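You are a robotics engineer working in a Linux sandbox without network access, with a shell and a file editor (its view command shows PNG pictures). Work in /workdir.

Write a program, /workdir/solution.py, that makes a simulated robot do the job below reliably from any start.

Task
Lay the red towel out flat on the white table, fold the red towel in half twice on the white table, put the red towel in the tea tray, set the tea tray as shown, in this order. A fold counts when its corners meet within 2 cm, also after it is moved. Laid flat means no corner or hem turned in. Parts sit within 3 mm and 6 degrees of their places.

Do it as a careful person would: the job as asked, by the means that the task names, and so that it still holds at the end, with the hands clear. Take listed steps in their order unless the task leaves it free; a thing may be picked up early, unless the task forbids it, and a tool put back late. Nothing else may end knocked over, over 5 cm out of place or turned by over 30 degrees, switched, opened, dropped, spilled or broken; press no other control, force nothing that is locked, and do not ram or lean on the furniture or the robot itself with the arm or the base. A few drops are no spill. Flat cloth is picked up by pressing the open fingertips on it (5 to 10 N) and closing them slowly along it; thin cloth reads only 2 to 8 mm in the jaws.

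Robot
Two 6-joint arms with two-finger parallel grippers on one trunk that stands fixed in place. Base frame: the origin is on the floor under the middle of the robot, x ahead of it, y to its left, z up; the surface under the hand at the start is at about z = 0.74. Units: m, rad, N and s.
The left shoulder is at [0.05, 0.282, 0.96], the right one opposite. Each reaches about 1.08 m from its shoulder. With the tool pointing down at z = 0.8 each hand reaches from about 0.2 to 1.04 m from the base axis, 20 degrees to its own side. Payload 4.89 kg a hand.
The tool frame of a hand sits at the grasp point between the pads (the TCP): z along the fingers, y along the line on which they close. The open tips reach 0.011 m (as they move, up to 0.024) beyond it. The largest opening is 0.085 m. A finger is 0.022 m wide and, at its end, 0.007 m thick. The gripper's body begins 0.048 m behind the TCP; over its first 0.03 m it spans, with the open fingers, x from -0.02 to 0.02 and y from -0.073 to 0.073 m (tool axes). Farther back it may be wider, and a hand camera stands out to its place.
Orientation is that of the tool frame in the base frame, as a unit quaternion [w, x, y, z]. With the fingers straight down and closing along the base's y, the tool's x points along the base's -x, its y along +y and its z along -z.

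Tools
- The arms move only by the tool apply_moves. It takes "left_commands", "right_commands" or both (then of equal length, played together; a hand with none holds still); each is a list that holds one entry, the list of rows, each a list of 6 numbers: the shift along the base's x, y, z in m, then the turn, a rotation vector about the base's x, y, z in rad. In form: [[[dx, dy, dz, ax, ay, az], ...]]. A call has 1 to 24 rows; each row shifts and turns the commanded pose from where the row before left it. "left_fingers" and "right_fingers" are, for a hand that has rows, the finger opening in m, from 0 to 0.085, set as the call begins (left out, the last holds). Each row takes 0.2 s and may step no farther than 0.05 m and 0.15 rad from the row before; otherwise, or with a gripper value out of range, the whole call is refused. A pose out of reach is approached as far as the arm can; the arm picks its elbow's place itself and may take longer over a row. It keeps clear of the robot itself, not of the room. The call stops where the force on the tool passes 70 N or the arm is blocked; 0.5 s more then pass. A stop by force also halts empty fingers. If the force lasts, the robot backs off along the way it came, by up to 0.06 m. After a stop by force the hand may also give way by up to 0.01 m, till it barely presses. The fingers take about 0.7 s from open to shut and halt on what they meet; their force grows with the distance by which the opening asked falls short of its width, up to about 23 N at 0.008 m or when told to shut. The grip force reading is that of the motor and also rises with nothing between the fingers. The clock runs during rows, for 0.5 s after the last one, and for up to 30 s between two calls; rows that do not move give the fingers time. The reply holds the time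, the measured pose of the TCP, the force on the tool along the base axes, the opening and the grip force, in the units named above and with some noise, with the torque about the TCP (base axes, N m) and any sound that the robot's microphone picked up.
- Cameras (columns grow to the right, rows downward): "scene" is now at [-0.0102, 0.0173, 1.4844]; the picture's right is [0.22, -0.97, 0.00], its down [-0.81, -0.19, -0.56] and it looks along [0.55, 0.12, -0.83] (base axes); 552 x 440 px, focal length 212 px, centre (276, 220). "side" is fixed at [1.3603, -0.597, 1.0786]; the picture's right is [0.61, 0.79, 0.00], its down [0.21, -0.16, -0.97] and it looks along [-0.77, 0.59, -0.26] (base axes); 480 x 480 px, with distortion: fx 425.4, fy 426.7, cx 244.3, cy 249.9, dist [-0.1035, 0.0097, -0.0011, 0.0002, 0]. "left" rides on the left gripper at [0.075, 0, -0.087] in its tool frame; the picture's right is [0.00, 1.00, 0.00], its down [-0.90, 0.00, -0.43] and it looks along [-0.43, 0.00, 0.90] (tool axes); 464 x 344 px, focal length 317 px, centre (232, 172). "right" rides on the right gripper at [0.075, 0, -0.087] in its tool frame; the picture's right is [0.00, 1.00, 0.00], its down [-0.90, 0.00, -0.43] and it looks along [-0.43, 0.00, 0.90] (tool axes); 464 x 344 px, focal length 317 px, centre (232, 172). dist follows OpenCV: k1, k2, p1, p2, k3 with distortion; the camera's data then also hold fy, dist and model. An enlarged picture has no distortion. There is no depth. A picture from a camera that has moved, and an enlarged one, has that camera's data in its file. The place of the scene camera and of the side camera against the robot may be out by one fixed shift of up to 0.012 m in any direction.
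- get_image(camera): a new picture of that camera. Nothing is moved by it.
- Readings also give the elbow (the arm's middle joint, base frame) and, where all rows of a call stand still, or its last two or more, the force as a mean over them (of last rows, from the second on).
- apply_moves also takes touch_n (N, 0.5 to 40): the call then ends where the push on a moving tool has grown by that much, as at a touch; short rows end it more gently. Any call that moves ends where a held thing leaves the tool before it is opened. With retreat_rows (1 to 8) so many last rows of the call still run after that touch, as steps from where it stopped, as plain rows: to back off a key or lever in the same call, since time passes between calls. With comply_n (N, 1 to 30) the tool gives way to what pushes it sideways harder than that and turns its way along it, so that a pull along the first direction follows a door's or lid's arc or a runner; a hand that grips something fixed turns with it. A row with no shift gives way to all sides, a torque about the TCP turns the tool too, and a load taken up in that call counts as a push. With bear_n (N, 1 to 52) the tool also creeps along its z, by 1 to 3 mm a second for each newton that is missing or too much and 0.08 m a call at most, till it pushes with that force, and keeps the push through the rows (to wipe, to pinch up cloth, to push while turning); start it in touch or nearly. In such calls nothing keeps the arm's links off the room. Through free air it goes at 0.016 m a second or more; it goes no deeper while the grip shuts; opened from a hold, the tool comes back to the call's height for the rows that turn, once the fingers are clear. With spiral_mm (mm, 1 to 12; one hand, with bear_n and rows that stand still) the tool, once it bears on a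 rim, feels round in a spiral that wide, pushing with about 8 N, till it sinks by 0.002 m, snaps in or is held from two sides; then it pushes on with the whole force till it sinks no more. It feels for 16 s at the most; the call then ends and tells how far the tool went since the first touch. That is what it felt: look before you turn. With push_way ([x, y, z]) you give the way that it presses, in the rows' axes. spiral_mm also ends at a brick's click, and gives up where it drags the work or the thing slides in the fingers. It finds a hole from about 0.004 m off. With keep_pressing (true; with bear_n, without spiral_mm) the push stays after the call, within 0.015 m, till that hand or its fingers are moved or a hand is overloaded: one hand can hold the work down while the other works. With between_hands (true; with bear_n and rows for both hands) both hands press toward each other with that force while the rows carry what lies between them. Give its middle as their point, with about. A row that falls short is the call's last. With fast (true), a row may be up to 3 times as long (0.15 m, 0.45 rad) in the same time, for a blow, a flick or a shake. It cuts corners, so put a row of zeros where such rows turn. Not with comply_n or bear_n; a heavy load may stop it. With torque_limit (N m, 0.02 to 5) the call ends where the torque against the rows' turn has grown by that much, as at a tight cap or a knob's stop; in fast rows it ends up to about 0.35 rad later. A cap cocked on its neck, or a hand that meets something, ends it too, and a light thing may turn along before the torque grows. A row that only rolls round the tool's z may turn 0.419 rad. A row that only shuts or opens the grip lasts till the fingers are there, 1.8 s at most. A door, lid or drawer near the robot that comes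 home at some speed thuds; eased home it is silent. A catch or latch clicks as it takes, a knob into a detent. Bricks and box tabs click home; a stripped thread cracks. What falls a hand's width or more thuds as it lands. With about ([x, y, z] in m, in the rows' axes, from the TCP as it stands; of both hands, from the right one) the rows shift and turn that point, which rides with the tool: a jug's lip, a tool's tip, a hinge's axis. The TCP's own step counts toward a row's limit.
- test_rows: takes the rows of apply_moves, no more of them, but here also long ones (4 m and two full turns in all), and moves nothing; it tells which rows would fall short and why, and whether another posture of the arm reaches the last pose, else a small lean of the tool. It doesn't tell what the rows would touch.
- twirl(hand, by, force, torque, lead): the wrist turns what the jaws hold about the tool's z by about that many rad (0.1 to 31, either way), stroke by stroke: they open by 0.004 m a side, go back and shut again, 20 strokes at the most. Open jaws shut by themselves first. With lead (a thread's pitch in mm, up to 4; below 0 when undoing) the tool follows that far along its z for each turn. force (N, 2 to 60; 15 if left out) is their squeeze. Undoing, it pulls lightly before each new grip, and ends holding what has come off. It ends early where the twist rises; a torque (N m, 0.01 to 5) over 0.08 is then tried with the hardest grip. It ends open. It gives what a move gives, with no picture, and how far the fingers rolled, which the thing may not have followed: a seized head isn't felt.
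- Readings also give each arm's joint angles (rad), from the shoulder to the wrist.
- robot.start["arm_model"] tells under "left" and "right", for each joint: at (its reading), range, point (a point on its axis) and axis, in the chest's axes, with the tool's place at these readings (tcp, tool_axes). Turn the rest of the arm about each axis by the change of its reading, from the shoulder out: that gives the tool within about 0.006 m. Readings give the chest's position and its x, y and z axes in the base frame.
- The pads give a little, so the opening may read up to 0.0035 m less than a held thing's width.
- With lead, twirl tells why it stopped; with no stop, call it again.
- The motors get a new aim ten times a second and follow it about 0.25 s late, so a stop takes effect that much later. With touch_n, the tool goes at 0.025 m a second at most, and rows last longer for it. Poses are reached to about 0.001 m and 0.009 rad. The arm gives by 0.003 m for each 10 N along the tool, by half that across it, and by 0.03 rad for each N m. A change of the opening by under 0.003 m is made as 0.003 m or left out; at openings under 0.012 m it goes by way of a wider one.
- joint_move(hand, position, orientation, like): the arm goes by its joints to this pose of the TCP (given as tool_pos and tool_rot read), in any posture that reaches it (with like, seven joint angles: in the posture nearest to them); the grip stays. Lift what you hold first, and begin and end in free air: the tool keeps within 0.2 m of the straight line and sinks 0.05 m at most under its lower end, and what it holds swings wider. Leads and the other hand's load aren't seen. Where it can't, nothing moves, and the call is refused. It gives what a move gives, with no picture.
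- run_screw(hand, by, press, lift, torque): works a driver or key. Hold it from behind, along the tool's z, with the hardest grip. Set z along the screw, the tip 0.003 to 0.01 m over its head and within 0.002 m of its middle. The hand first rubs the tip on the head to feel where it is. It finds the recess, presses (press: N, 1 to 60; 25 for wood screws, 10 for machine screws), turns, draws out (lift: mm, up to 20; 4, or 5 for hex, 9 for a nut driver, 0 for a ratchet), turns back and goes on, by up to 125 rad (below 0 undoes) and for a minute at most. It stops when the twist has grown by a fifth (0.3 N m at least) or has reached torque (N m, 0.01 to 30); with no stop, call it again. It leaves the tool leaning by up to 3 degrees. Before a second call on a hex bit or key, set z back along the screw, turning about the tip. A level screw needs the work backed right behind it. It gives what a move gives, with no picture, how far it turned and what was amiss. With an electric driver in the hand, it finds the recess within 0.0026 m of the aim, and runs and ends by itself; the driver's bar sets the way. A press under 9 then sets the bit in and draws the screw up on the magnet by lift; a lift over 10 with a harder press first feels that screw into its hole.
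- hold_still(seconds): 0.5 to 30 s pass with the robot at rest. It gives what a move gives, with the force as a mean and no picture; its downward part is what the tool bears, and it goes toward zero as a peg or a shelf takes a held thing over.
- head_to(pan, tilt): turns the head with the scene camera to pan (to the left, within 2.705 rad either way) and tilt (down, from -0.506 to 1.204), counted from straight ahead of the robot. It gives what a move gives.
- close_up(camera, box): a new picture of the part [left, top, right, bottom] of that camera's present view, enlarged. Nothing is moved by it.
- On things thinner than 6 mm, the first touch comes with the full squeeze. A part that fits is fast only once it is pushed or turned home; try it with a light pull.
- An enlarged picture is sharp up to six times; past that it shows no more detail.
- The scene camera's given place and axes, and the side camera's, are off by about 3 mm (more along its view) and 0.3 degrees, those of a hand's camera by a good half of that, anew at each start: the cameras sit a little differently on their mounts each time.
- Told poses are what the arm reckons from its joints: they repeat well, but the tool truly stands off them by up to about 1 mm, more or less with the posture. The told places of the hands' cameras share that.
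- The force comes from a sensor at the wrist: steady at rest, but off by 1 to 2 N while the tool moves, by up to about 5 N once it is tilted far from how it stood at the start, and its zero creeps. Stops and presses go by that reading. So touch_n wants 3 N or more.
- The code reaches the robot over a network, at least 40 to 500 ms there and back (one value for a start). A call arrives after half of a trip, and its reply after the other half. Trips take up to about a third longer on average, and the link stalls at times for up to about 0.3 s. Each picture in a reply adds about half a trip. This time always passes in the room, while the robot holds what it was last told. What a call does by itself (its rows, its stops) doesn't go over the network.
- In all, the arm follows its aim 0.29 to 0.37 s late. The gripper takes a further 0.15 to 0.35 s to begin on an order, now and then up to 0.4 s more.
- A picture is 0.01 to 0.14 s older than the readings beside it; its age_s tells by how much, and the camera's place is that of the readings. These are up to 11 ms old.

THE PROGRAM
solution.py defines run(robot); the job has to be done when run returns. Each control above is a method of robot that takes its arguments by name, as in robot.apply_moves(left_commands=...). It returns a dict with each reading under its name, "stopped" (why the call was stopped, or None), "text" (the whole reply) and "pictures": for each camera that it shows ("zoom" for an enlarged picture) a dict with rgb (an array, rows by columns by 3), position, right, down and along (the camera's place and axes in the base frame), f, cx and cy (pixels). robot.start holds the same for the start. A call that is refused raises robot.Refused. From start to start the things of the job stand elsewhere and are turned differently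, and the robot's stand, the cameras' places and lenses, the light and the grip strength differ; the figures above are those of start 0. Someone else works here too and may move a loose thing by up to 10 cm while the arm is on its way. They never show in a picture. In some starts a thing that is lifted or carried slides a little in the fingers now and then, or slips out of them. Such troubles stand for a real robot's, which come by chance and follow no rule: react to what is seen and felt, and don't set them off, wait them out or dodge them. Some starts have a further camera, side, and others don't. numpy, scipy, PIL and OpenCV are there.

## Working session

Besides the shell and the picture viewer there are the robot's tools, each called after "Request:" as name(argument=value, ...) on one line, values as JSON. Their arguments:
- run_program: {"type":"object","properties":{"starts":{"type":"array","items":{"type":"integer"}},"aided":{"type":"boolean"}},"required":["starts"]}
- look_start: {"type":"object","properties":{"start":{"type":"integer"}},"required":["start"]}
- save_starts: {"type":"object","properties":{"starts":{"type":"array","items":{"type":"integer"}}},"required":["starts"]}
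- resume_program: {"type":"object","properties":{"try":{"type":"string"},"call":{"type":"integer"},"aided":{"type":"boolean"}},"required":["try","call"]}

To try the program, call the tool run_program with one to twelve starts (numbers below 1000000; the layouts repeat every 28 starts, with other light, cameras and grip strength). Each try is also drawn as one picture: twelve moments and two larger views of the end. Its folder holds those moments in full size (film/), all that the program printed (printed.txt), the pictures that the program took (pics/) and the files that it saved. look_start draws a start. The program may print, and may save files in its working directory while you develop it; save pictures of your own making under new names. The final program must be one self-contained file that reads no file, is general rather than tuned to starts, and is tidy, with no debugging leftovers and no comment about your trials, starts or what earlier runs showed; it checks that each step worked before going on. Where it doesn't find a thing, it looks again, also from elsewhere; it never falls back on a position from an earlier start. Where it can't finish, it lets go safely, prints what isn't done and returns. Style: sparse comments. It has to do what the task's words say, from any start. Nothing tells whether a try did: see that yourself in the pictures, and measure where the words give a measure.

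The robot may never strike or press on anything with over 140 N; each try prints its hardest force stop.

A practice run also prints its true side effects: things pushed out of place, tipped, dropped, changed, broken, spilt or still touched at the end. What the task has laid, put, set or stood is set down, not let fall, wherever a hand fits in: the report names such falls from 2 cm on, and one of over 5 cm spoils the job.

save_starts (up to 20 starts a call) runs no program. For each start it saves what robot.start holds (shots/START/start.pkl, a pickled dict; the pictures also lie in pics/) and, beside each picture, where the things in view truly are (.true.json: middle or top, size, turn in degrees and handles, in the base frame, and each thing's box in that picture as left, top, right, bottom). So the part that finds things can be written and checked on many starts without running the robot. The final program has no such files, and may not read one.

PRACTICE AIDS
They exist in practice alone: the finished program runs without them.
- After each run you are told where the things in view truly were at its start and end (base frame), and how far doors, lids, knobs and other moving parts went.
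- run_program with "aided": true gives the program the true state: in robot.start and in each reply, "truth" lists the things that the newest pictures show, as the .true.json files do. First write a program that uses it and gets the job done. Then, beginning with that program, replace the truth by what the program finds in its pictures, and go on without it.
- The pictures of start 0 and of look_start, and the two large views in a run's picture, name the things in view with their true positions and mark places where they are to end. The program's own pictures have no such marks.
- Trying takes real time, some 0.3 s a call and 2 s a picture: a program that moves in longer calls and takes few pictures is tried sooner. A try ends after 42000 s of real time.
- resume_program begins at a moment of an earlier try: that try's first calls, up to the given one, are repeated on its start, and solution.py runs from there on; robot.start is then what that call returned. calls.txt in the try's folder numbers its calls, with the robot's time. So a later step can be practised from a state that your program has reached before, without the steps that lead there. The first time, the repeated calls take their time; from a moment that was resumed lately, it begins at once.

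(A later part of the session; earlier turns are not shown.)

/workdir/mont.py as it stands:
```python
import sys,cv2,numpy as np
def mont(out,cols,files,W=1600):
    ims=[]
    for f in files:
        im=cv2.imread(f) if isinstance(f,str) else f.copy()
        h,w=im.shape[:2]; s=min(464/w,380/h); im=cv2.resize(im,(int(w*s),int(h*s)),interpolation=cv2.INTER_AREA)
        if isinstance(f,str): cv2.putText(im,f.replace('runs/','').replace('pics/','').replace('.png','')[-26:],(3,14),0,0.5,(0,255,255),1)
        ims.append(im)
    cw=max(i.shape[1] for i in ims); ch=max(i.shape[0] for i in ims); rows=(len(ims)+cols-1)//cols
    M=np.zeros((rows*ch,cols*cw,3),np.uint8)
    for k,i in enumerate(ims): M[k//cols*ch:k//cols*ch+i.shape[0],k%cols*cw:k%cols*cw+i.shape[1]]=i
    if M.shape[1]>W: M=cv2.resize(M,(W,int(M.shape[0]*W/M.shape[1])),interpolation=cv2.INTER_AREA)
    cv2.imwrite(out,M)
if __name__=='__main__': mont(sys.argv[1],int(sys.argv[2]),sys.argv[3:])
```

View /workdir/v/m1.png

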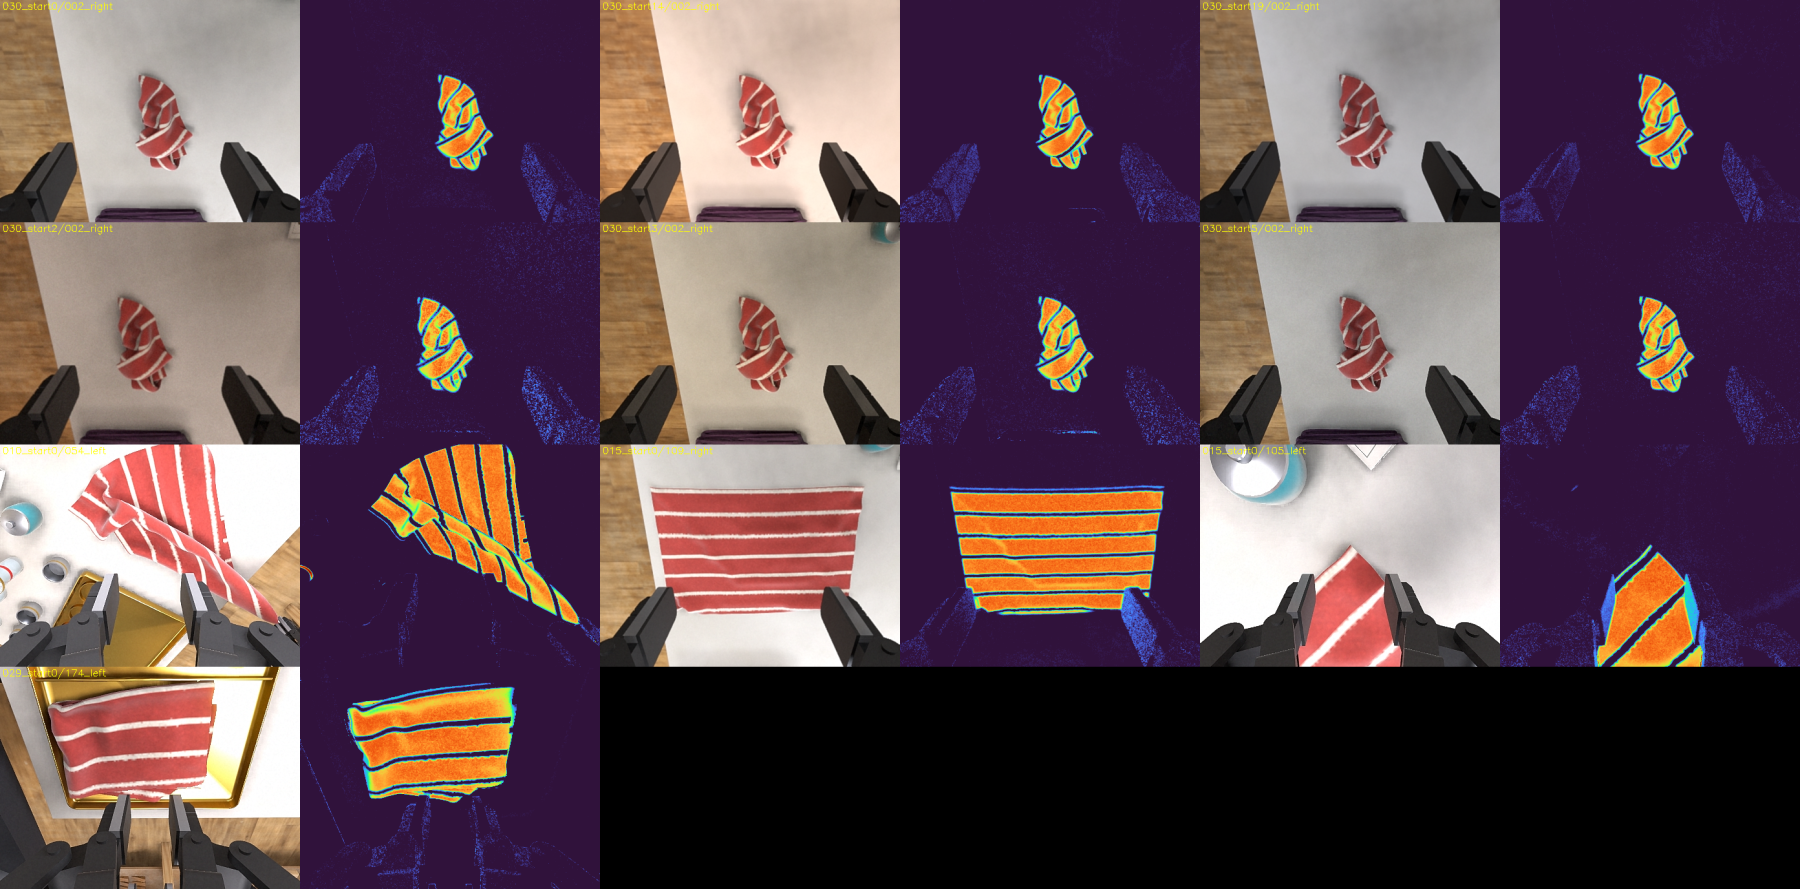

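```bash
cd /workdir && ls && ls dev src runs | head -100 && cat src/a_base.py && cat dev/lib0.py && cat dev/ld.py && cat last.sh
```

```text
dev
last.sh
mont.py
pics
runs
shots
solution.py
src
start0
summ.py
v
dev:
e1.py
e10.py
e11.py
e12.py
e13.py
e14.py
e2.py
e3.py
e4.py
e5.py
e6.py
e7.py
e8.py
e9.py
kin.py
ld.py
lib0.py
ov.py
reach.py
t.py

runs:
003_start0
004_start9
005_start0
006_start0
007_start0
008_start0
009_start0
010_start0
011_start0
012_start0
013_start0
014_start0
015_start0
016_start0
017_start0
018_start0
019_start0
020_start0
021_start0
022_start0
023_start0
024_start0
025_start0
026_start0
027_start0
028_start0
029_start0
030_start0
030_start14
030_start19
030_start2
030_start3
030_start5

src:
a_base.py
"""Lay the red towel flat, fold it twice, put it in the tea tray and set the tray."""
import cv2
import numpy as np
from scipy import ndimage, optimize
from scipy.spatial.transform import Rotation

HANDS = ("left", "right")
TABLE_Z = 0.74
CLOTH_Z = TABLE_Z + 0.002
TIP = 0.024  # shut fingertips beyond the TCP
DOWN = np.diag([-1.0, 1.0, -1.0])


class Trouble(Exception):
    """A step did not work."""


def turn(x=0.0, y=0.0, z=0.0):
    return Rotation.from_rotvec([x, y, z]).as_matrix()


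def facing(yaw, out=0.0, side=0.0):
    """Fingers down; the camera looks along yaw. out leans the tips ahead, side to the left."""
    return turn(y=-out) @ turn(x=side) @ turn(z=yaw) @ DOWN


def unit(v):
    return np.asarray(v, float) / np.linalg.norm(v)


def heading(angle):
    return np.array([np.cos(angle), np.sin(angle)])


def bearing(v):
    return float(np.arctan2(v[1], v[0]))


def wrap(angle):
    return (angle + np.pi) % (2 * np.pi) - np.pi


def dist(a, b):
    return float(np.linalg.norm(np.subtract(a, b)))


class View:
    """A hand-camera picture with its geometry."""

    def __init__(self, picture):
        self.rgb = np.asarray(picture["rgb"], np.float32)
        self.origin = np.asarray(picture["position"], float)
        self.axes = np.array([picture["right"], picture["down"], picture["along"]], float)
        self.f = picture["f"]
        self.centre = np.array([picture["cx"], picture["cy"]]) - 0.5

    def project(self, points):
        d = (np.asarray(points, float) - self.origin) @ self.axes.T
        return self.centre + self.f * d[..., :2] / np.maximum(d[..., 2:], 1e-3)

    def sample(self, image, points, outside=0.0):
        uv = self.project(points).astype(np.float32)
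        flat = uv.reshape(-1, uv.shape[-2], 2)
        got = cv2.remap(image, flat[..., 0], flat[..., 1], cv2.INTER_LINEAR,
                        borderMode=cv2.BORDER_CONSTANT, borderValue=(outside,) * 3)
        return got.reshape(uv.shape[:-1] + image.shape[2:])

    def balanced(self):
        """The picture with the colour cast of the table taken out."""
        px = self.rgb.reshape(-1, 3)
        top, low = px.max(1), px.min(1)
        grey = px[(top - low < 0.22 * top) & (top > 90) & (top < 250)]
        if len(grey) < 500:
            return self.rgb
        cast = np.median(grey / grey.mean(1, keepdims=True), axis=0)
        clipped = np.clip((self.rgb.min(2, keepdims=True) - 235) / 20, 0, 1)
        return (self.rgb / (cast + (1 - cast) * clipped)).astype(np.float32)


class Grid:
    """Square cells on a level plane; rows run along x and columns along y."""

    def __init__(self, low, high, step):
        self.low, self.step = np.asarray(low, float), step
        self.x = np.arange(low[0], high[0], step)
        self.y = np.arange(low[1], high[1], step)

    def points(self, z):
        x, y = np.meshgrid(self.x, self.y, indexing="ij")
        return np.stack([x, y, np.full_like(x, z)], -1)

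    def place(self, cells):
        return self.low + self.step * np.asarray(cells, float)

    def cell(self, xy):
        return np.round((np.asarray(xy) - self.low) / self.step).astype(int)
import numpy as np, cv2, time, json
from scipy.spatial.transform import Rotation as Rot
DOWN=np.diag([-1.,1,-1])
def R_of(q): return Rot.from_quat([q[1],q[2],q[3],q[0]]).as_matrix()
def rv(v): return Rot.from_rotvec(v).as_matrix()
def Rz(a): return rv([0,0,a])
def Rx(a): return rv([a,0,0])
def Ry(a): return rv([0,a,0])
def ori(yaw,out=0,side=0): return Ry(-out)@Rx(side)@Rz(yaw)@DOWN
LOG=open('log.txt','w'); T0=time.time()
def log(*a): print('[%4d]'%(time.time()-T0),*a,file=LOG,flush=True)
def links(h,p,R):
    sg=1 if h=='right' else -1
    base=np.array([0.06,-0.42*sg,0.96]); z=R[:,2]; W=np.array(p)-0.2418*z
    d=(W-base)[:2]; th=np.arctan2(d[1],d[0])-sg*np.arcsin(0.1338/np.linalg.norm(d))
    e=np.array([np.cos(th),np.sin(th),0]); n=np.array([-np.sin(th),np.cos(th),0])
    a=np.cross(z,n); a/=np.linalg.norm(a)
    w1=W-0.1*a-sg*0.1268*n
    u,v=(w1-base)@e,(w1-base)[2]; r=np.hypot(u,v)
    return r
def lean(h,p,yaw,lim=0.80):
    best=None
    for t in sorted(np.arange(-0.8,0.81,0.05),key=abs):
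        R=Rz(yaw)@Ry(-t)@DOWN
        if links(h,[p[0],p[1],0.765],R)<lim and links(h,[p[0],p[1],0.83],R)<lim+0.008: log('lean',h,round(t,2)); return R
    raise RuntimeError('no reach %s %s'%(h,p))
import pickle
class Bot:
    def __init__(s,robot):
        s.r=robot; s.st=dict(robot.start); s.tw=None; s.see(robot.start,False)
    def see(s,st,show=True):
        for t in st.get('truth') or []:
            if t['name']=='red towel':
                s.tw=t
                if show: log('   towel',t['own_corners'],t['top_z'],t['lies_open'],{k:v for k,v in t.items() if k not in('name','box','own_corners','top_z','lies_open','centre','corners')})
    def up(s,st):
        s.st.update(st); s.see(st,False); return st
    def c(s,i): return np.array(s.tw['own_corners'][i])
    def pos(s,h): return np.array(s.st[h+'_tool_pos'])
    def rot(s,h): return R_of(s.st[h+'_tool_rot'])
    def path(s,left=None,right=None,v=0.2,w=0.7,lf=None,rf=None,tail=0,**kw):
        T={h:t for h,t in (('left',left),('right',right)) if t is not None}
        cur={h:(s.pos(h),s.rot(h)) for h in T}; rows={h:[] for h in T}
        for k in range(max(len(t) for t in T.values())):
            D={};n=1
            for h,t in T.items():
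                t=t[min(k,len(t)-1)]
                p,R=t if isinstance(t,tuple) else (t,None)
                p=cur[h][0] if p is None else np.array(p,float); R=cur[h][1] if R is None else R
                d=p-cur[h][0]; r=Rot.from_matrix(R@cur[h][1].T).as_rotvec(); cur[h]=(p,R)
                if links(h,p,R)>0.815: log('FAR',h,p,links(h,p,R))
                D[h]=np.r_[d,r]; n=max(n,int(np.ceil(np.linalg.norm(d)/(v*.2))),int(np.ceil(np.linalg.norm(r)/(w*.2))))
            for h in T: rows[h]+=[list(map(float,D[h]/n))]*n
        for h in T: rows[h]+=[[0.]*6]*tail
        N=len(rows[h])
        for i in range(0,N,24):
            a={h+'_commands':[r[i:i+24]] for h,r in rows.items()}
            if lf is not None: a['left_fingers']=lf
            if rf is not None: a['right_fingers']=rf
            st=s.up(s.r.apply_moves(**a,**kw))
            if st['stopped']: log('stopped',st['stopped'][:120]); break
        for h in T:
            e=s.pos(h)-cur[h][0]
            if np.linalg.norm(e)>0.005: log('  OFF',h,e.round(3),links(h,*cur[h]))
            if np.linalg.norm(e)>0.04 and not kw and not st["stopped"]: raise RuntimeError('off')
        return st
    def go(s,left=None,right=None,**kw):
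        return s.path(None if left is None else [left],None if right is None else [right],**kw)
    def grip(s,w,n=5,**kw):
        a={}
        for h,x in w.items(): a[h+'_commands']=[[[0.]*6]*n]; a[h+'_fingers']=x
        return s.up(s.r.apply_moves(**a,**kw))
    def show(s,h,tag=''):
        log(tag,'t',s.st['time'],h,s.st[h+'_tool_pos'],'F',s.st[h+'_contact_force'],'w',s.st[h+'_grip_width'],'g',s.st[h+'_grasp_force'])
    def pic(s,c,show=True):
        st=s.r.get_image(camera=c); s.see(st,show)
        s.n=getattr(s,'n',0)+1; pickle.dump((st['pictures'][c],st.get('truth')),open('p_%03d.pkl'%s.n,'wb'))
        return st['pictures'][c]
    def pinch(s,T,w=0.045,N=6,z=0.77):
        f={h[0]+'f':w for h in T}
        s.path(**{h:[([*p[:2],0.83],R),[*p[:2],z]] for h,(p,R) in T.items()},**f)
        s.grip({h:w for h in T},5,bear_n=N)
        for h in T: s.show(h,'bear')
        s.grip({h:0.0 for h in T},4,bear_n=N)
        for h in T: s.show(h,'shut')
        if min(s.st[h+'_grasp_force'] for h in T)<12:
            s.grip({h:0.0 for h in T},2)
            for h in T: s.show(h,'again')
    def top(s,x=0.74,y=-0.05):
        s.path(left=[s.pos('left')*[1,1,0]+[0,0,max(0.87,s.pos('left')[2])],([0.6,0.27,1.12],ori(0))],right=[s.pos('right')*[1,1,0]+[0,0,max(0.87,s.pos('right')[2])],([x,y,1.10],ori(0,-0.1))],v=0.25,w=0.74)
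        s.grip({'right':0.085},2)
        return s.pic('right')
    def zoom(s,c,P,half=40):
        cam=s.r.start['pictures'].get(c) if c=='side' and 'pictures' in s.r.start else None
        cam=dict(position=np.array([1.3603,-0.597,1.0786]),right=np.array([0.6082,0.7938,0]),down=np.array([0.2062,-0.158,-0.9657]),along=np.array([-0.7665,0.5873,-0.2598]),f=425,cx=244,cy=250)
        d=np.array(P)-cam['position']; z=d@cam['along']; u=cam['cx']+cam['f']*(d@cam['right'])/z; v=cam['cy']+cam['f']*(d@cam['down'])/z
        u=np.clip(u,half,480-half); v=np.clip(v,half,480-half)
        s.see(s.r.close_up(camera='side',box=[int(u-half),int(v-half),int(u+half),int(v+half)]))
import json,glob,cv2,numpy as np,sys
sys.path.insert(0,'/workdir')
from mont import mont
def pic(f):
    j=json.load(open(f[:-4]+'.json')); j['rgb']=cv2.imread(f)[...,::-1]; return j
def src(*names):
    g={}
    for f in sorted(glob.glob('/workdir/src/*.py')):
        if not names or any(n in f for n in names): exec(compile(open(f).read(),f,'exec'),g)
    return g
def truth(n):
    T={}
    for f in glob.glob('/workdir/shots/%d/pics/*.true.json'%(n%28)):
        j=json.load(open(f)); j=j['things'] if isinstance(j,dict) else j
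        for t in j: T[t['name']+str(t.get('centre'))]=t
    return list(T.values())
#!/bin/bash
# usage: last.sh cols [skip]
d=$(ls -d runs/* | tail -1); echo $d; date; cat $d/log.txt 2>/dev/null; tail -5 $d/printed.txt
python3 mont.py v/m1.png ${1:-4} $(ls $d/pics/*.png | grep -v '/000_' | tail -n ${2:-12})
```

View /workdir/start0/pics/000_scene.png

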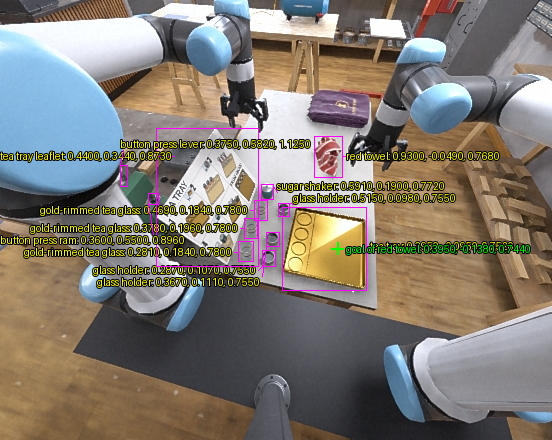

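```bash
cd /workdir && for f in e6 e7 e8 e11 e13; do echo "=== $f"; cat dev/$f.py; done; cat dev/reach.py | head -60; cat mont.py
```

```text
=== e6
def run(robot):
    b=Bot(robot); b.pic('right')
    c2=b.c(2)[:2]; c1=b.c(1)[:2]; k=0.021
    b.go(right=([0.70,-0.24,0.86],ori(0.785)),left=([0.70,0.16,0.9],ori(-0.785,0,0.2)),rf=0.033,lf=0.033,v=0.25)
    b.pinch({'right':(c2+[k,k],ori(0.785)),'left':(c1+[k,-k],ori(-0.785)@Ry(0.12))},w=0.033,N=8)
    assert min(b.st['left_grip_width'],b.st['right_grip_width'])>0.001
    yl,yr=0.168,-0.235
    P=[(0.725,0.80,0.0,0.1),(0.80,0.87,0.1,0.4),(0.87,0.87,0.2,0.7),(0.935,0.81,0.2,1.0),(0.955,0.775,0.2,1.0)]
    b.path(left=[([x,yl,z],ori(-0.785-0.785*k,t,0.1)) for x,z,t,k in P],right=[([x,yr,z],ori(0.785+1.57*k,t*0.5)) for x,z,t,k in P],v=0.12)
    b.show('left');b.show('right');b.pic('right');b.pic('left');b.zoom('side',[0.95,-0.22,0.76]);b.zoom('side',[0.95,0.17,0.76],30)
    b.grip({'left':0.0,'right':0.0},4,bear_n=4);b.show('left');b.show('right')
    b.grip({'left':0.04,'right':0.04},5,bear_n=4);b.show('left');b.show('right')
    b.go(left=b.pos('left')+[-0.02,0,0.06],right=b.pos('right')+[-0.02,0,0.06])
    b.pic('right');b.pic('left')
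    b.zoom('side',[0.95,-0.22,0.76]);b.zoom('side',[0.95,0.17,0.76],30)
    b.top(0.76)
=== e7
def run(robot):
    b=Bot(robot); b.pic('right')
    b.go(right=([0.70,-0.24,0.86],ori(0.785)),left=([0.70,0.16,0.9],ori(-0.785,0,0.2)),rf=0.035,lf=0.035,v=0.25)
    for d,w,N,tl,tr in [(0.023,0.035,9,0.25,0),(0.028,0.035,6,0.12,0.0),(0.028,0.035,8,0.12,0.25),(0.02,0.028,8,0.12,0.0),(0.03,0.025,8,0.12,0.0),(0.023,0.035,8,0.12,0.12)]:
        b.pic('right'); c2=b.c(2)[:2]; c1=b.c(1)[:2]; k=d*0.707
        log('TRY',d,w,N,tl,tr)
        T={'right':(c2+[k,k],ori(0.785)@Ry(tr)),'left':(c1+[k,-k],ori(-0.785)@Ry(tl))}
        b.path(**{h:[([*p,0.79],R),[*p,0.768]] for h,(p,R) in T.items()},lf=w,rf=w)
        b.grip({h:w for h in T},4,bear_n=N)
        for h in T: b.show(h,'bear')
        b.grip({h:0.0 for h in T},3,bear_n=N)
        for h in T: b.show(h,'shut')
        b.pic('left',False); b.zoom('side',[0.7,-0.24,0.76],25)
        b.grip({'left':0.045,'right':0.045},3,bear_n=4)
        b.go(left=b.pos('left')+[0,0,0.03],right=b.pos('right')+[0,0,0.03])
    b.pic('right')
=== e8
def run(robot):
    b=Bot(robot); b.pic('right')
    xm=0.832; yl,yr=0.172,-0.232
    b.go(right=([xm,yr,0.86],ori(1.57)),left=([xm,yl,0.9],ori(-1.57,0,0.1)),rf=0.04,lf=0.04,v=0.25)
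    b.pinch({'right':([xm,yr],ori(1.57)),'left':([xm,yl],ori(-1.57,0,0.1))},w=0.04,N=8)
    assert min(b.st['left_grip_width'],b.st['right_grip_width'])>0.001
    def P(L,**kw): b.path(left=[([x,yl+0.002,z],ori(-1.57,t,0.1)) for x,z,t in L],right=[([x,yr-0.002,z],ori(1.57,t)) for x,z,t in L],**kw)
    P([(xm,0.88,0),(0.93,0.95,0.35)],v=0.12,tail=3)
    b.show('left');b.show('right');b.pic('side');b.pic('right')
    P([(0.90,0.905,0.4),(0.84,0.84,0.5),(0.78,0.795,0.6),(0.73,0.775,0.6)],v=0.12)
    b.show('left');b.show('right');b.pic('side');b.pic('right')
    b.grip({'left':0.018,'right':0.018},3)
    P([(0.70,0.815,0.6)],v=0.1)
    b.pic('side')
    b.top(0.74)
=== e11
def run(robot):
    b=Bot(robot); b.pic('right'); H=('left','right')
    w=0.08; N=5; half=0.054; la=0.16
    def pair(c,z,ang,t,ll=la,lr=la,half=half):
        # ang: direction from right hand to left hand; t: lean across the ridge
        Q=Rz(ang-np.pi/2)@Ry(-t); u=Q@[0,1,0]; c=np.array([*c,z])
        return {'left':(c+half*u,Q@Rx(-ll)@Rz(-np.pi/2)@DOWN),'right':(c-half*u,Q@Rx(lr)@Rz(np.pi/2)@DOWN)}
    def P(L,**kw): 
        L=[pair(*a) for a in L]; return b.path(**{h:[a[h] for a in L] for h in H},**kw)
    c=[0.814,-0.029]
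    b.path(right=[([0.80,-0.2,0.95],ori(1.57)),([0.87,-0.03,0.85],ori(3.1))],left=[([0.62,0.15,1.0],ori(0,0.2)),([0.68,0.0,0.85],ori(0,0.38))],rf=w,lf=w,v=0.25)
    P([(c,0.83,np.pi,0,0.38,0.05),(c,0.768,np.pi,0,0.38,0.05)])
    b.pic('side')
    b.grip({h:w for h in H},5,bear_n=N)
    b.grip({h:0.0 for h in H},4,bear_n=N); b.show('left'); b.show('right'); b.zoom('side',[0.82,-0.03,0.78],60)
    P([([0.80,-0.03],0.95,np.pi,0,0.5,-0.1),([0.80,-0.05,],0.99,2.5,0.2,0.35,0.05),([0.90,-0.08],0.99,np.pi/2,0.4)],v=0.12,w=0.5,tail=3)
    b.show('left');b.show('right');b.zoom('side',[0.92,-0.08,0.87],130)
    P([([x,-0.08],z,np.pi/2,t) for x,z,t in [(0.86,0.95,0.4),(0.77,0.87,0.5),(0.69,0.805,0.6),(0.64,0.779,0.6)]],v=0.12)
    b.show('left');b.show('right');b.zoom('side',[0.76,-0.08,0.75],80)
    b.grip({h:0.022 for h in H},3)
    P([([0.61,-0.08],0.82,np.pi/2,0.6)],v=0.1)
    b.zoom('side',[0.76,-0.08,0.75],80)
    P([([0.63,-0.08],0.90,np.pi/2,0.0)],v=0.2); b.pic('left'); b.pic('right')
=== e13
def pair(c,z,ang,t,ll=.14,lr=.14,half=.052):
    Q=Rz(ang-np.pi/2)@Ry(-t); u=Q@[0,1,0]; c=np.array([*c,z])
    return {'left':(c+half*u,Q@Rx(-ll)@Rz(-np.pi/2)@DOWN),'right':(c-half*u,Q@Rx(lr)@Rz(np.pi/2)@DOWN)}
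def run(robot):
    b=Bot(robot); H=('left','right'); A=np.pi/2
    w=0.06; N=5
    def P(L,**kw): 
        L=[pair(*a) for a in L]; return b.path(**{h:[a[h] for a in L] for h in H},**kw)
    c=[0.644,-0.081]
    P([(c,0.83,A,0.04),(c,0.77,A,0.04)],lf=w,rf=w)
    b.grip({h:w for h in H},5,bear_n=N); b.zoom('side',[0.66,-0.1,0.77],45)
    b.grip({h:0.0 for h in H},4,bear_n=N); b.show('left'); b.show('right'); b.zoom('side',[0.66,-0.1,0.77],45)
    P([([0.68,-0.081],0.88,A,0.1),([0.70,-0.10],1.02,A,0.2),([0.60,-0.138],1.02,A,0.2)],v=0.12,tail=3)
    b.show('left');b.show('right');b.zoom('side',[0.6,-0.138,0.88],90)
    P([([x,-0.138],z,A,t) for x,z,t in [(0.58,0.975,0.2),(0.50,0.94,0.2),(0.36,0.82,0.15),(0.30,0.782,0.12)]],v=0.12)
    b.show('left');b.show('right');b.zoom('side',[0.4,-0.138,0.76],60)
    b.grip({h:0.025 for h in H},3)
    P([([0.285,-0.138],0.80,A,0.1),([0.27,-0.138],0.84,A,0.05)],v=0.08)
    b.zoom('side',[0.4,-0.138,0.76],60)
    P([([0.39,-0.138],0.95,A,0.0)],v=0.2); b.pic('left'); b.pic('right')
import sys,pickle; sys.path.insert(0,'dev')
from kin import *
d=pickle.load(open('shots/0/start.pkl','rb'))
K={h:Kin(d['arm_model'][h],np.array([0,0,0.96])) for h in('left','right')}
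def leaf(dy=0,x1=0.66):
    return np.array([[x,0.2475+dy+u*0.185,0.74+u*0.265] for x in np.linspace(0.23,x1,30) for u in np.linspace(0,1,15)])
def seg(P,a,b):
    d=b-a; t=np.clip((P-a)@d/(d@d),0,1); return np.linalg.norm(P-a-t[:,None]*d,axis=1).min()
def clear(k,q,L):
    t,R,P,A=k.fk(q)
    sh=P[1]; el=P[3]; n=P[5]-P[4]; n/=np.linalg.norm(n); eo=el+n*0.131
    return min(seg(L,sh,eo)-0.05,seg(L,el+0.02*n,el+0.14*n)-0.058,seg(L,el,P[4])-0.04,seg(L,P[4]-0.02*n,P[5])-0.042,seg(L,P[5],P[5]+A[5]*0.11)-0.042,seg(L,P[6]-R[:,2]*0.12,t-R[:,2]*0.06)-0.045)
if __name__=='__main__':
    h='left'
    for tilt,side in ((0,0),(0,0.3),(0.35,0),(0.35,0.3),(0.6,0),(-0.3,0),(-0.3,-0.2)):
        print(h,'out',tilt,'side',side)
        for x in np.arange(1.02,0.65,-0.06):
            row='%.2f '%x
            for y in np.arange(0.24,0.0,-0.04):
                R=Ry(-tilt)@Rx(side)@DOWN
                q,ok=K[h].ik(np.array([x,y,0.765]),R)
                row+=('%5d'%(1000*min(clear(K[h],q,leaf()),0.3)) if ok else '    .')
            print(row)
    print('     '+''.join('%5d'%round(100*y) for y in np.arange(0.24,0.0,-0.04)))
import sys,cv2,numpy as np
def mont(out,cols,files,W=1600):
    ims=[]
    for f in files:
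        im=cv2.imread(f) if isinstance(f,str) else f.copy()
        h,w=im.shape[:2]; s=min(464/w,380/h); im=cv2.resize(im,(int(w*s),int(h*s)),interpolation=cv2.INTER_AREA)
        if isinstance(f,str): cv2.putText(im,f.replace('runs/','').replace('pics/','').replace('.png','')[-26:],(3,14),0,0.5,(0,255,255),1)
        ims.append(im)
    cw=max(i.shape[1] for i in ims); ch=max(i.shape[0] for i in ims); rows=(len(ims)+cols-1)//cols
    M=np.zeros((rows*ch,cols*cw,3),np.uint8)
    for k,i in enumerate(ims): M[k//cols*ch:k//cols*ch+i.shape[0],k%cols*cw:k%cols*cw+i.shape[1]]=i
    if M.shape[1]>W: M=cv2.resize(M,(W,int(M.shape[0]*W/M.shape[1])),interpolation=cv2.INTER_AREA)
    cv2.imwrite(out,M)
if __name__=='__main__': mont(sys.argv[1],int(sys.argv[2]),sys.argv[3:])
```

```bash
cd /workdir && for f in e2 e3 e4 e5; do echo "=== $f"; cat dev/$f.py; done; cat runs/015_start0/log.txt | tail -30; cat start0/pics/000_scene.true.json 2>/dev/null | head -c 3000
```

```text
=== e2
def run(robot):
    b=Bot(robot)
    t0=time.time()
    b.go(right=([0.82,-0.12,1.36],Rz(0.3)@Ry(-1.1)@DOWN),left=([0.62,0.25,1.12],Rz(-1.1)@Ry(-1.0)@DOWN));b.show('right');b.show('left')
    b.up(robot.hold_still(seconds=1.5))
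    b.pic('left');b.pic('side');b.pic('right')
    b.up(robot.head_to(pan=-0.1,tilt=0.45))
    b.pic('scene')
    robot.close_up(camera='scene',box=[200,140,350,320])
    log(time.time()-t0)
=== e3
def run(robot):
    b=Bot(robot)
    b.show('left')
    st=b.grip({'left':0.045},5,bear_n=6); b.show('left')
    st=b.grip({'left':0.0},4,bear_n=6); b.show('left'); log([l for l in st['text'].split('\n') if not l.startswith(('left','right','chest','head'))])
    b.pic('left')
    b.go(left=b.pos('left')+[0,0,0.03]); b.show('left'); b.pic('left')
    b.go(left=b.pos('left')+[0,0,0.06]); b.show('left'); b.pic('left');robot.close_up(camera='side',box=[220,230,380,390])
    b.grip({'left':0.0},4); b.show('left')
    b.path(left=[([0.88,0.15,1.04],ori(-1.57,0.45))],right=[([0.88,-0.27,1.04],ori(1.57,0.45))]); b.show('left')
    b.pic('side');b.pic('left')
=== e4
def run(robot):
    b=Bot(robot)
    yl,yr=0.150,-0.240
    P=[(0.68,1.08,0.1),(0.72,1.02,0.1),(0.82,0.91,0.2),(0.92,0.82,0.35),(0.98,0.785,0.45)]
    b.path(left=[([x,yl,z],ori(-1.2,t,0.15)) for x,z,t in P],right=[([x,yr,z],ori(1.2,t)) for x,z,t in P],v=0.12,lf=0.0)
    b.pic('side');b.show('left');b.show('right')
    b.grip({'left':0.045,'right':0.045},4)
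    b.top(); b.pic('side')
=== e5
def run(robot):
    b=Bot(robot); b.pic('right')
    c2=b.c(2)[:2]; c1=b.c(1)[:2]
    b.go(right=([0.75,-0.22,0.9],ori(0.785)),left=([0.8,0.17,0.95],ori(-1.57,0,0.2)),rf=0.035,lf=0.035)
    b.pinch({'right':(c2+[0.016,0.016],ori(0.785)),'left':(c1+[0,-0.023],ori(-1.57,0,0.2))},w=0.035,N=6)
    yl,yr=0.170,-0.243
    b.path(left=[([0.80,0.16,0.85],ori(-1.2,0,0.2)),([0.9,yl,1.02],ori(-0.8,0.4,0.1)),([1.0,yl,1.08],ori(-0.8,0.75,0.1))],right=[([0.78,yr,0.85],ori(0.785,0.1)),([0.9,yr,1.02],ori(0.785,0.5)),([1.0,yr,1.08],ori(0.785,0.75))],v=0.15,tail=2)
    b.pic('side');b.show('left');b.show('right')
    P=[(0.97,1.02,0.6),(0.87,0.91,0.45),(0.77,0.81,0.2),(0.70,0.772,0.0)]
    b.path(left=[([x,yl,z],ori(-0.8,t,0.0)@Ry(0.25)) for x,z,t in P],right=[([x,yr,z],ori(0.785,t)) for x,z,t in P],v=0.12)
    b.pic('side');b.show('left');b.show('right');b.pic('right');b.pic('left')
    b.grip({'left':0.0,'right':0.0},4,bear_n=4);b.show('left');b.show('right')
    b.grip({'left':0.045,'right':0.045},5,bear_n=4);b.show('left');b.show('right')
    b.go(left=b.pos('left')+[0,0,0.06],right=b.pos('right')+[0,0,0.06])
    b.pic('right');b.pic('left')
    b.top(); b.pic('side')
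[   0]    towel [[0.985, 0.183, 0.744], [0.815, 0.197, 0.741], [0.737, -0.241, 0.741], [1.038, -0.239, 0.75]] 0.769 0.82 {}
[   9] bear t 104.7 right [0.7528, -0.225, 0.7644] F [-1.6, -0.4, 6.3] w 0.0348 g 0.2
[   9] bear t 104.7 left [0.815, 0.1743, 0.7661] F [-0.7, -0.3, 6.4] w 0.0352 g 1.1
[  17] shut t 106.8 right [0.7534, -0.2247, 0.7657] F [1.2, 0.0, 7.3] w 0.0024 g 23.2
[  17] shut t 106.8 left [0.8145, 0.1745, 0.7669] F [-0.6, -0.2, 5.3] w 0.002 g 22.7
[  36]    towel [[0.993, 0.188, 0.806], [1.007, 0.184, 1.054], [0.997, -0.26, 1.056], [1.025, -0.253, 0.802]] 1.082 0.11 {}
[  36]  t 111.0 left [1.0008, 0.1701, 1.0776] F [-1.8, -1.4, -0.5] w 0.0024 g 22.9
[  36]  t 111.0 right [0.9993, -0.2424, 1.0771] F [0.3, 1.8, 1.2] w 0.002 g 22.8
[  56]    towel [[0.956, 0.192, 0.741], [0.685, 0.185, 0.753], [0.684, -0.26, 0.757], [0.979, -0.245, 0.75]] 0.762 0.88 {}
[  56]  t 116.0 left [0.7004, 0.1692, 0.7721] F [0.3, -2.5, -0.2] w 0.002 g 22.7
[  56]  t 116.0 right [0.7001, -0.2433, 0.7714] F [0.7, 2.5, 0.0] w 0.0024 g 23.4
[  57]    towel [[0.956, 0.192, 0.741], [0.685, 0.185, 0.753], [0.684, -0.261, 0.757], [0.979, -0.245, 0.75]] 0.762 0.88 {}
[  58]    towel [[0.956, 0.192, 0.741], [0.685, 0.185, 0.753], [0.684, -0.261, 0.757], [0.979, -0.245, 0.75]] 0.762 0.88 {}
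[  66]  t 118.4 left [0.6995, 0.1703, 0.7682] F [-0.8, -4.3, 4.8] w 0.002 g 22.9
[  66]  t 118.4 right [0.7, -0.2428, 0.7664] F [0.1, 3.2, 1.6] w 0.0024 g 21.9
[  75]  t 120.8 left [0.6985, 0.1719, 0.7654] F [-0.6, 0.9, 4.4] w 0.0448 g 0.7
[  75]  t 120.8 right [0.6997, -0.2437, 0.7631] F [-1.2, -0.8, 5.8] w 0.046 g 1.1
[  78]    towel [[0.955, 0.192, 0.741], [0.682, 0.19, 0.741], [0.682, -0.257, 0.745], [0.981, -0.242, 0.756]] 0.765 0.94 {}
[  79]    towel [[0.955, 0.192, 0.741], [0.682, 0.19, 0.741], [0.682, -0.257, 0.745], [0.981, -0.242, 0.756]] 0.765 0.94 {}
[  84]    towel [[0.955, 0.192, 0.741], [0.682, 0.19, 0.741], [0.682, -0.257, 0.745], [0.981, -0.242, 0.756]] 0.765 0.94 {}
[  84]    towel [[0.955, 0.192, 0.741], [0.682, 0.19, 0.741], [0.682, -0.257, 0.745], [0.981, -0.242, 0.756]] 0.765 0.94 {}
```

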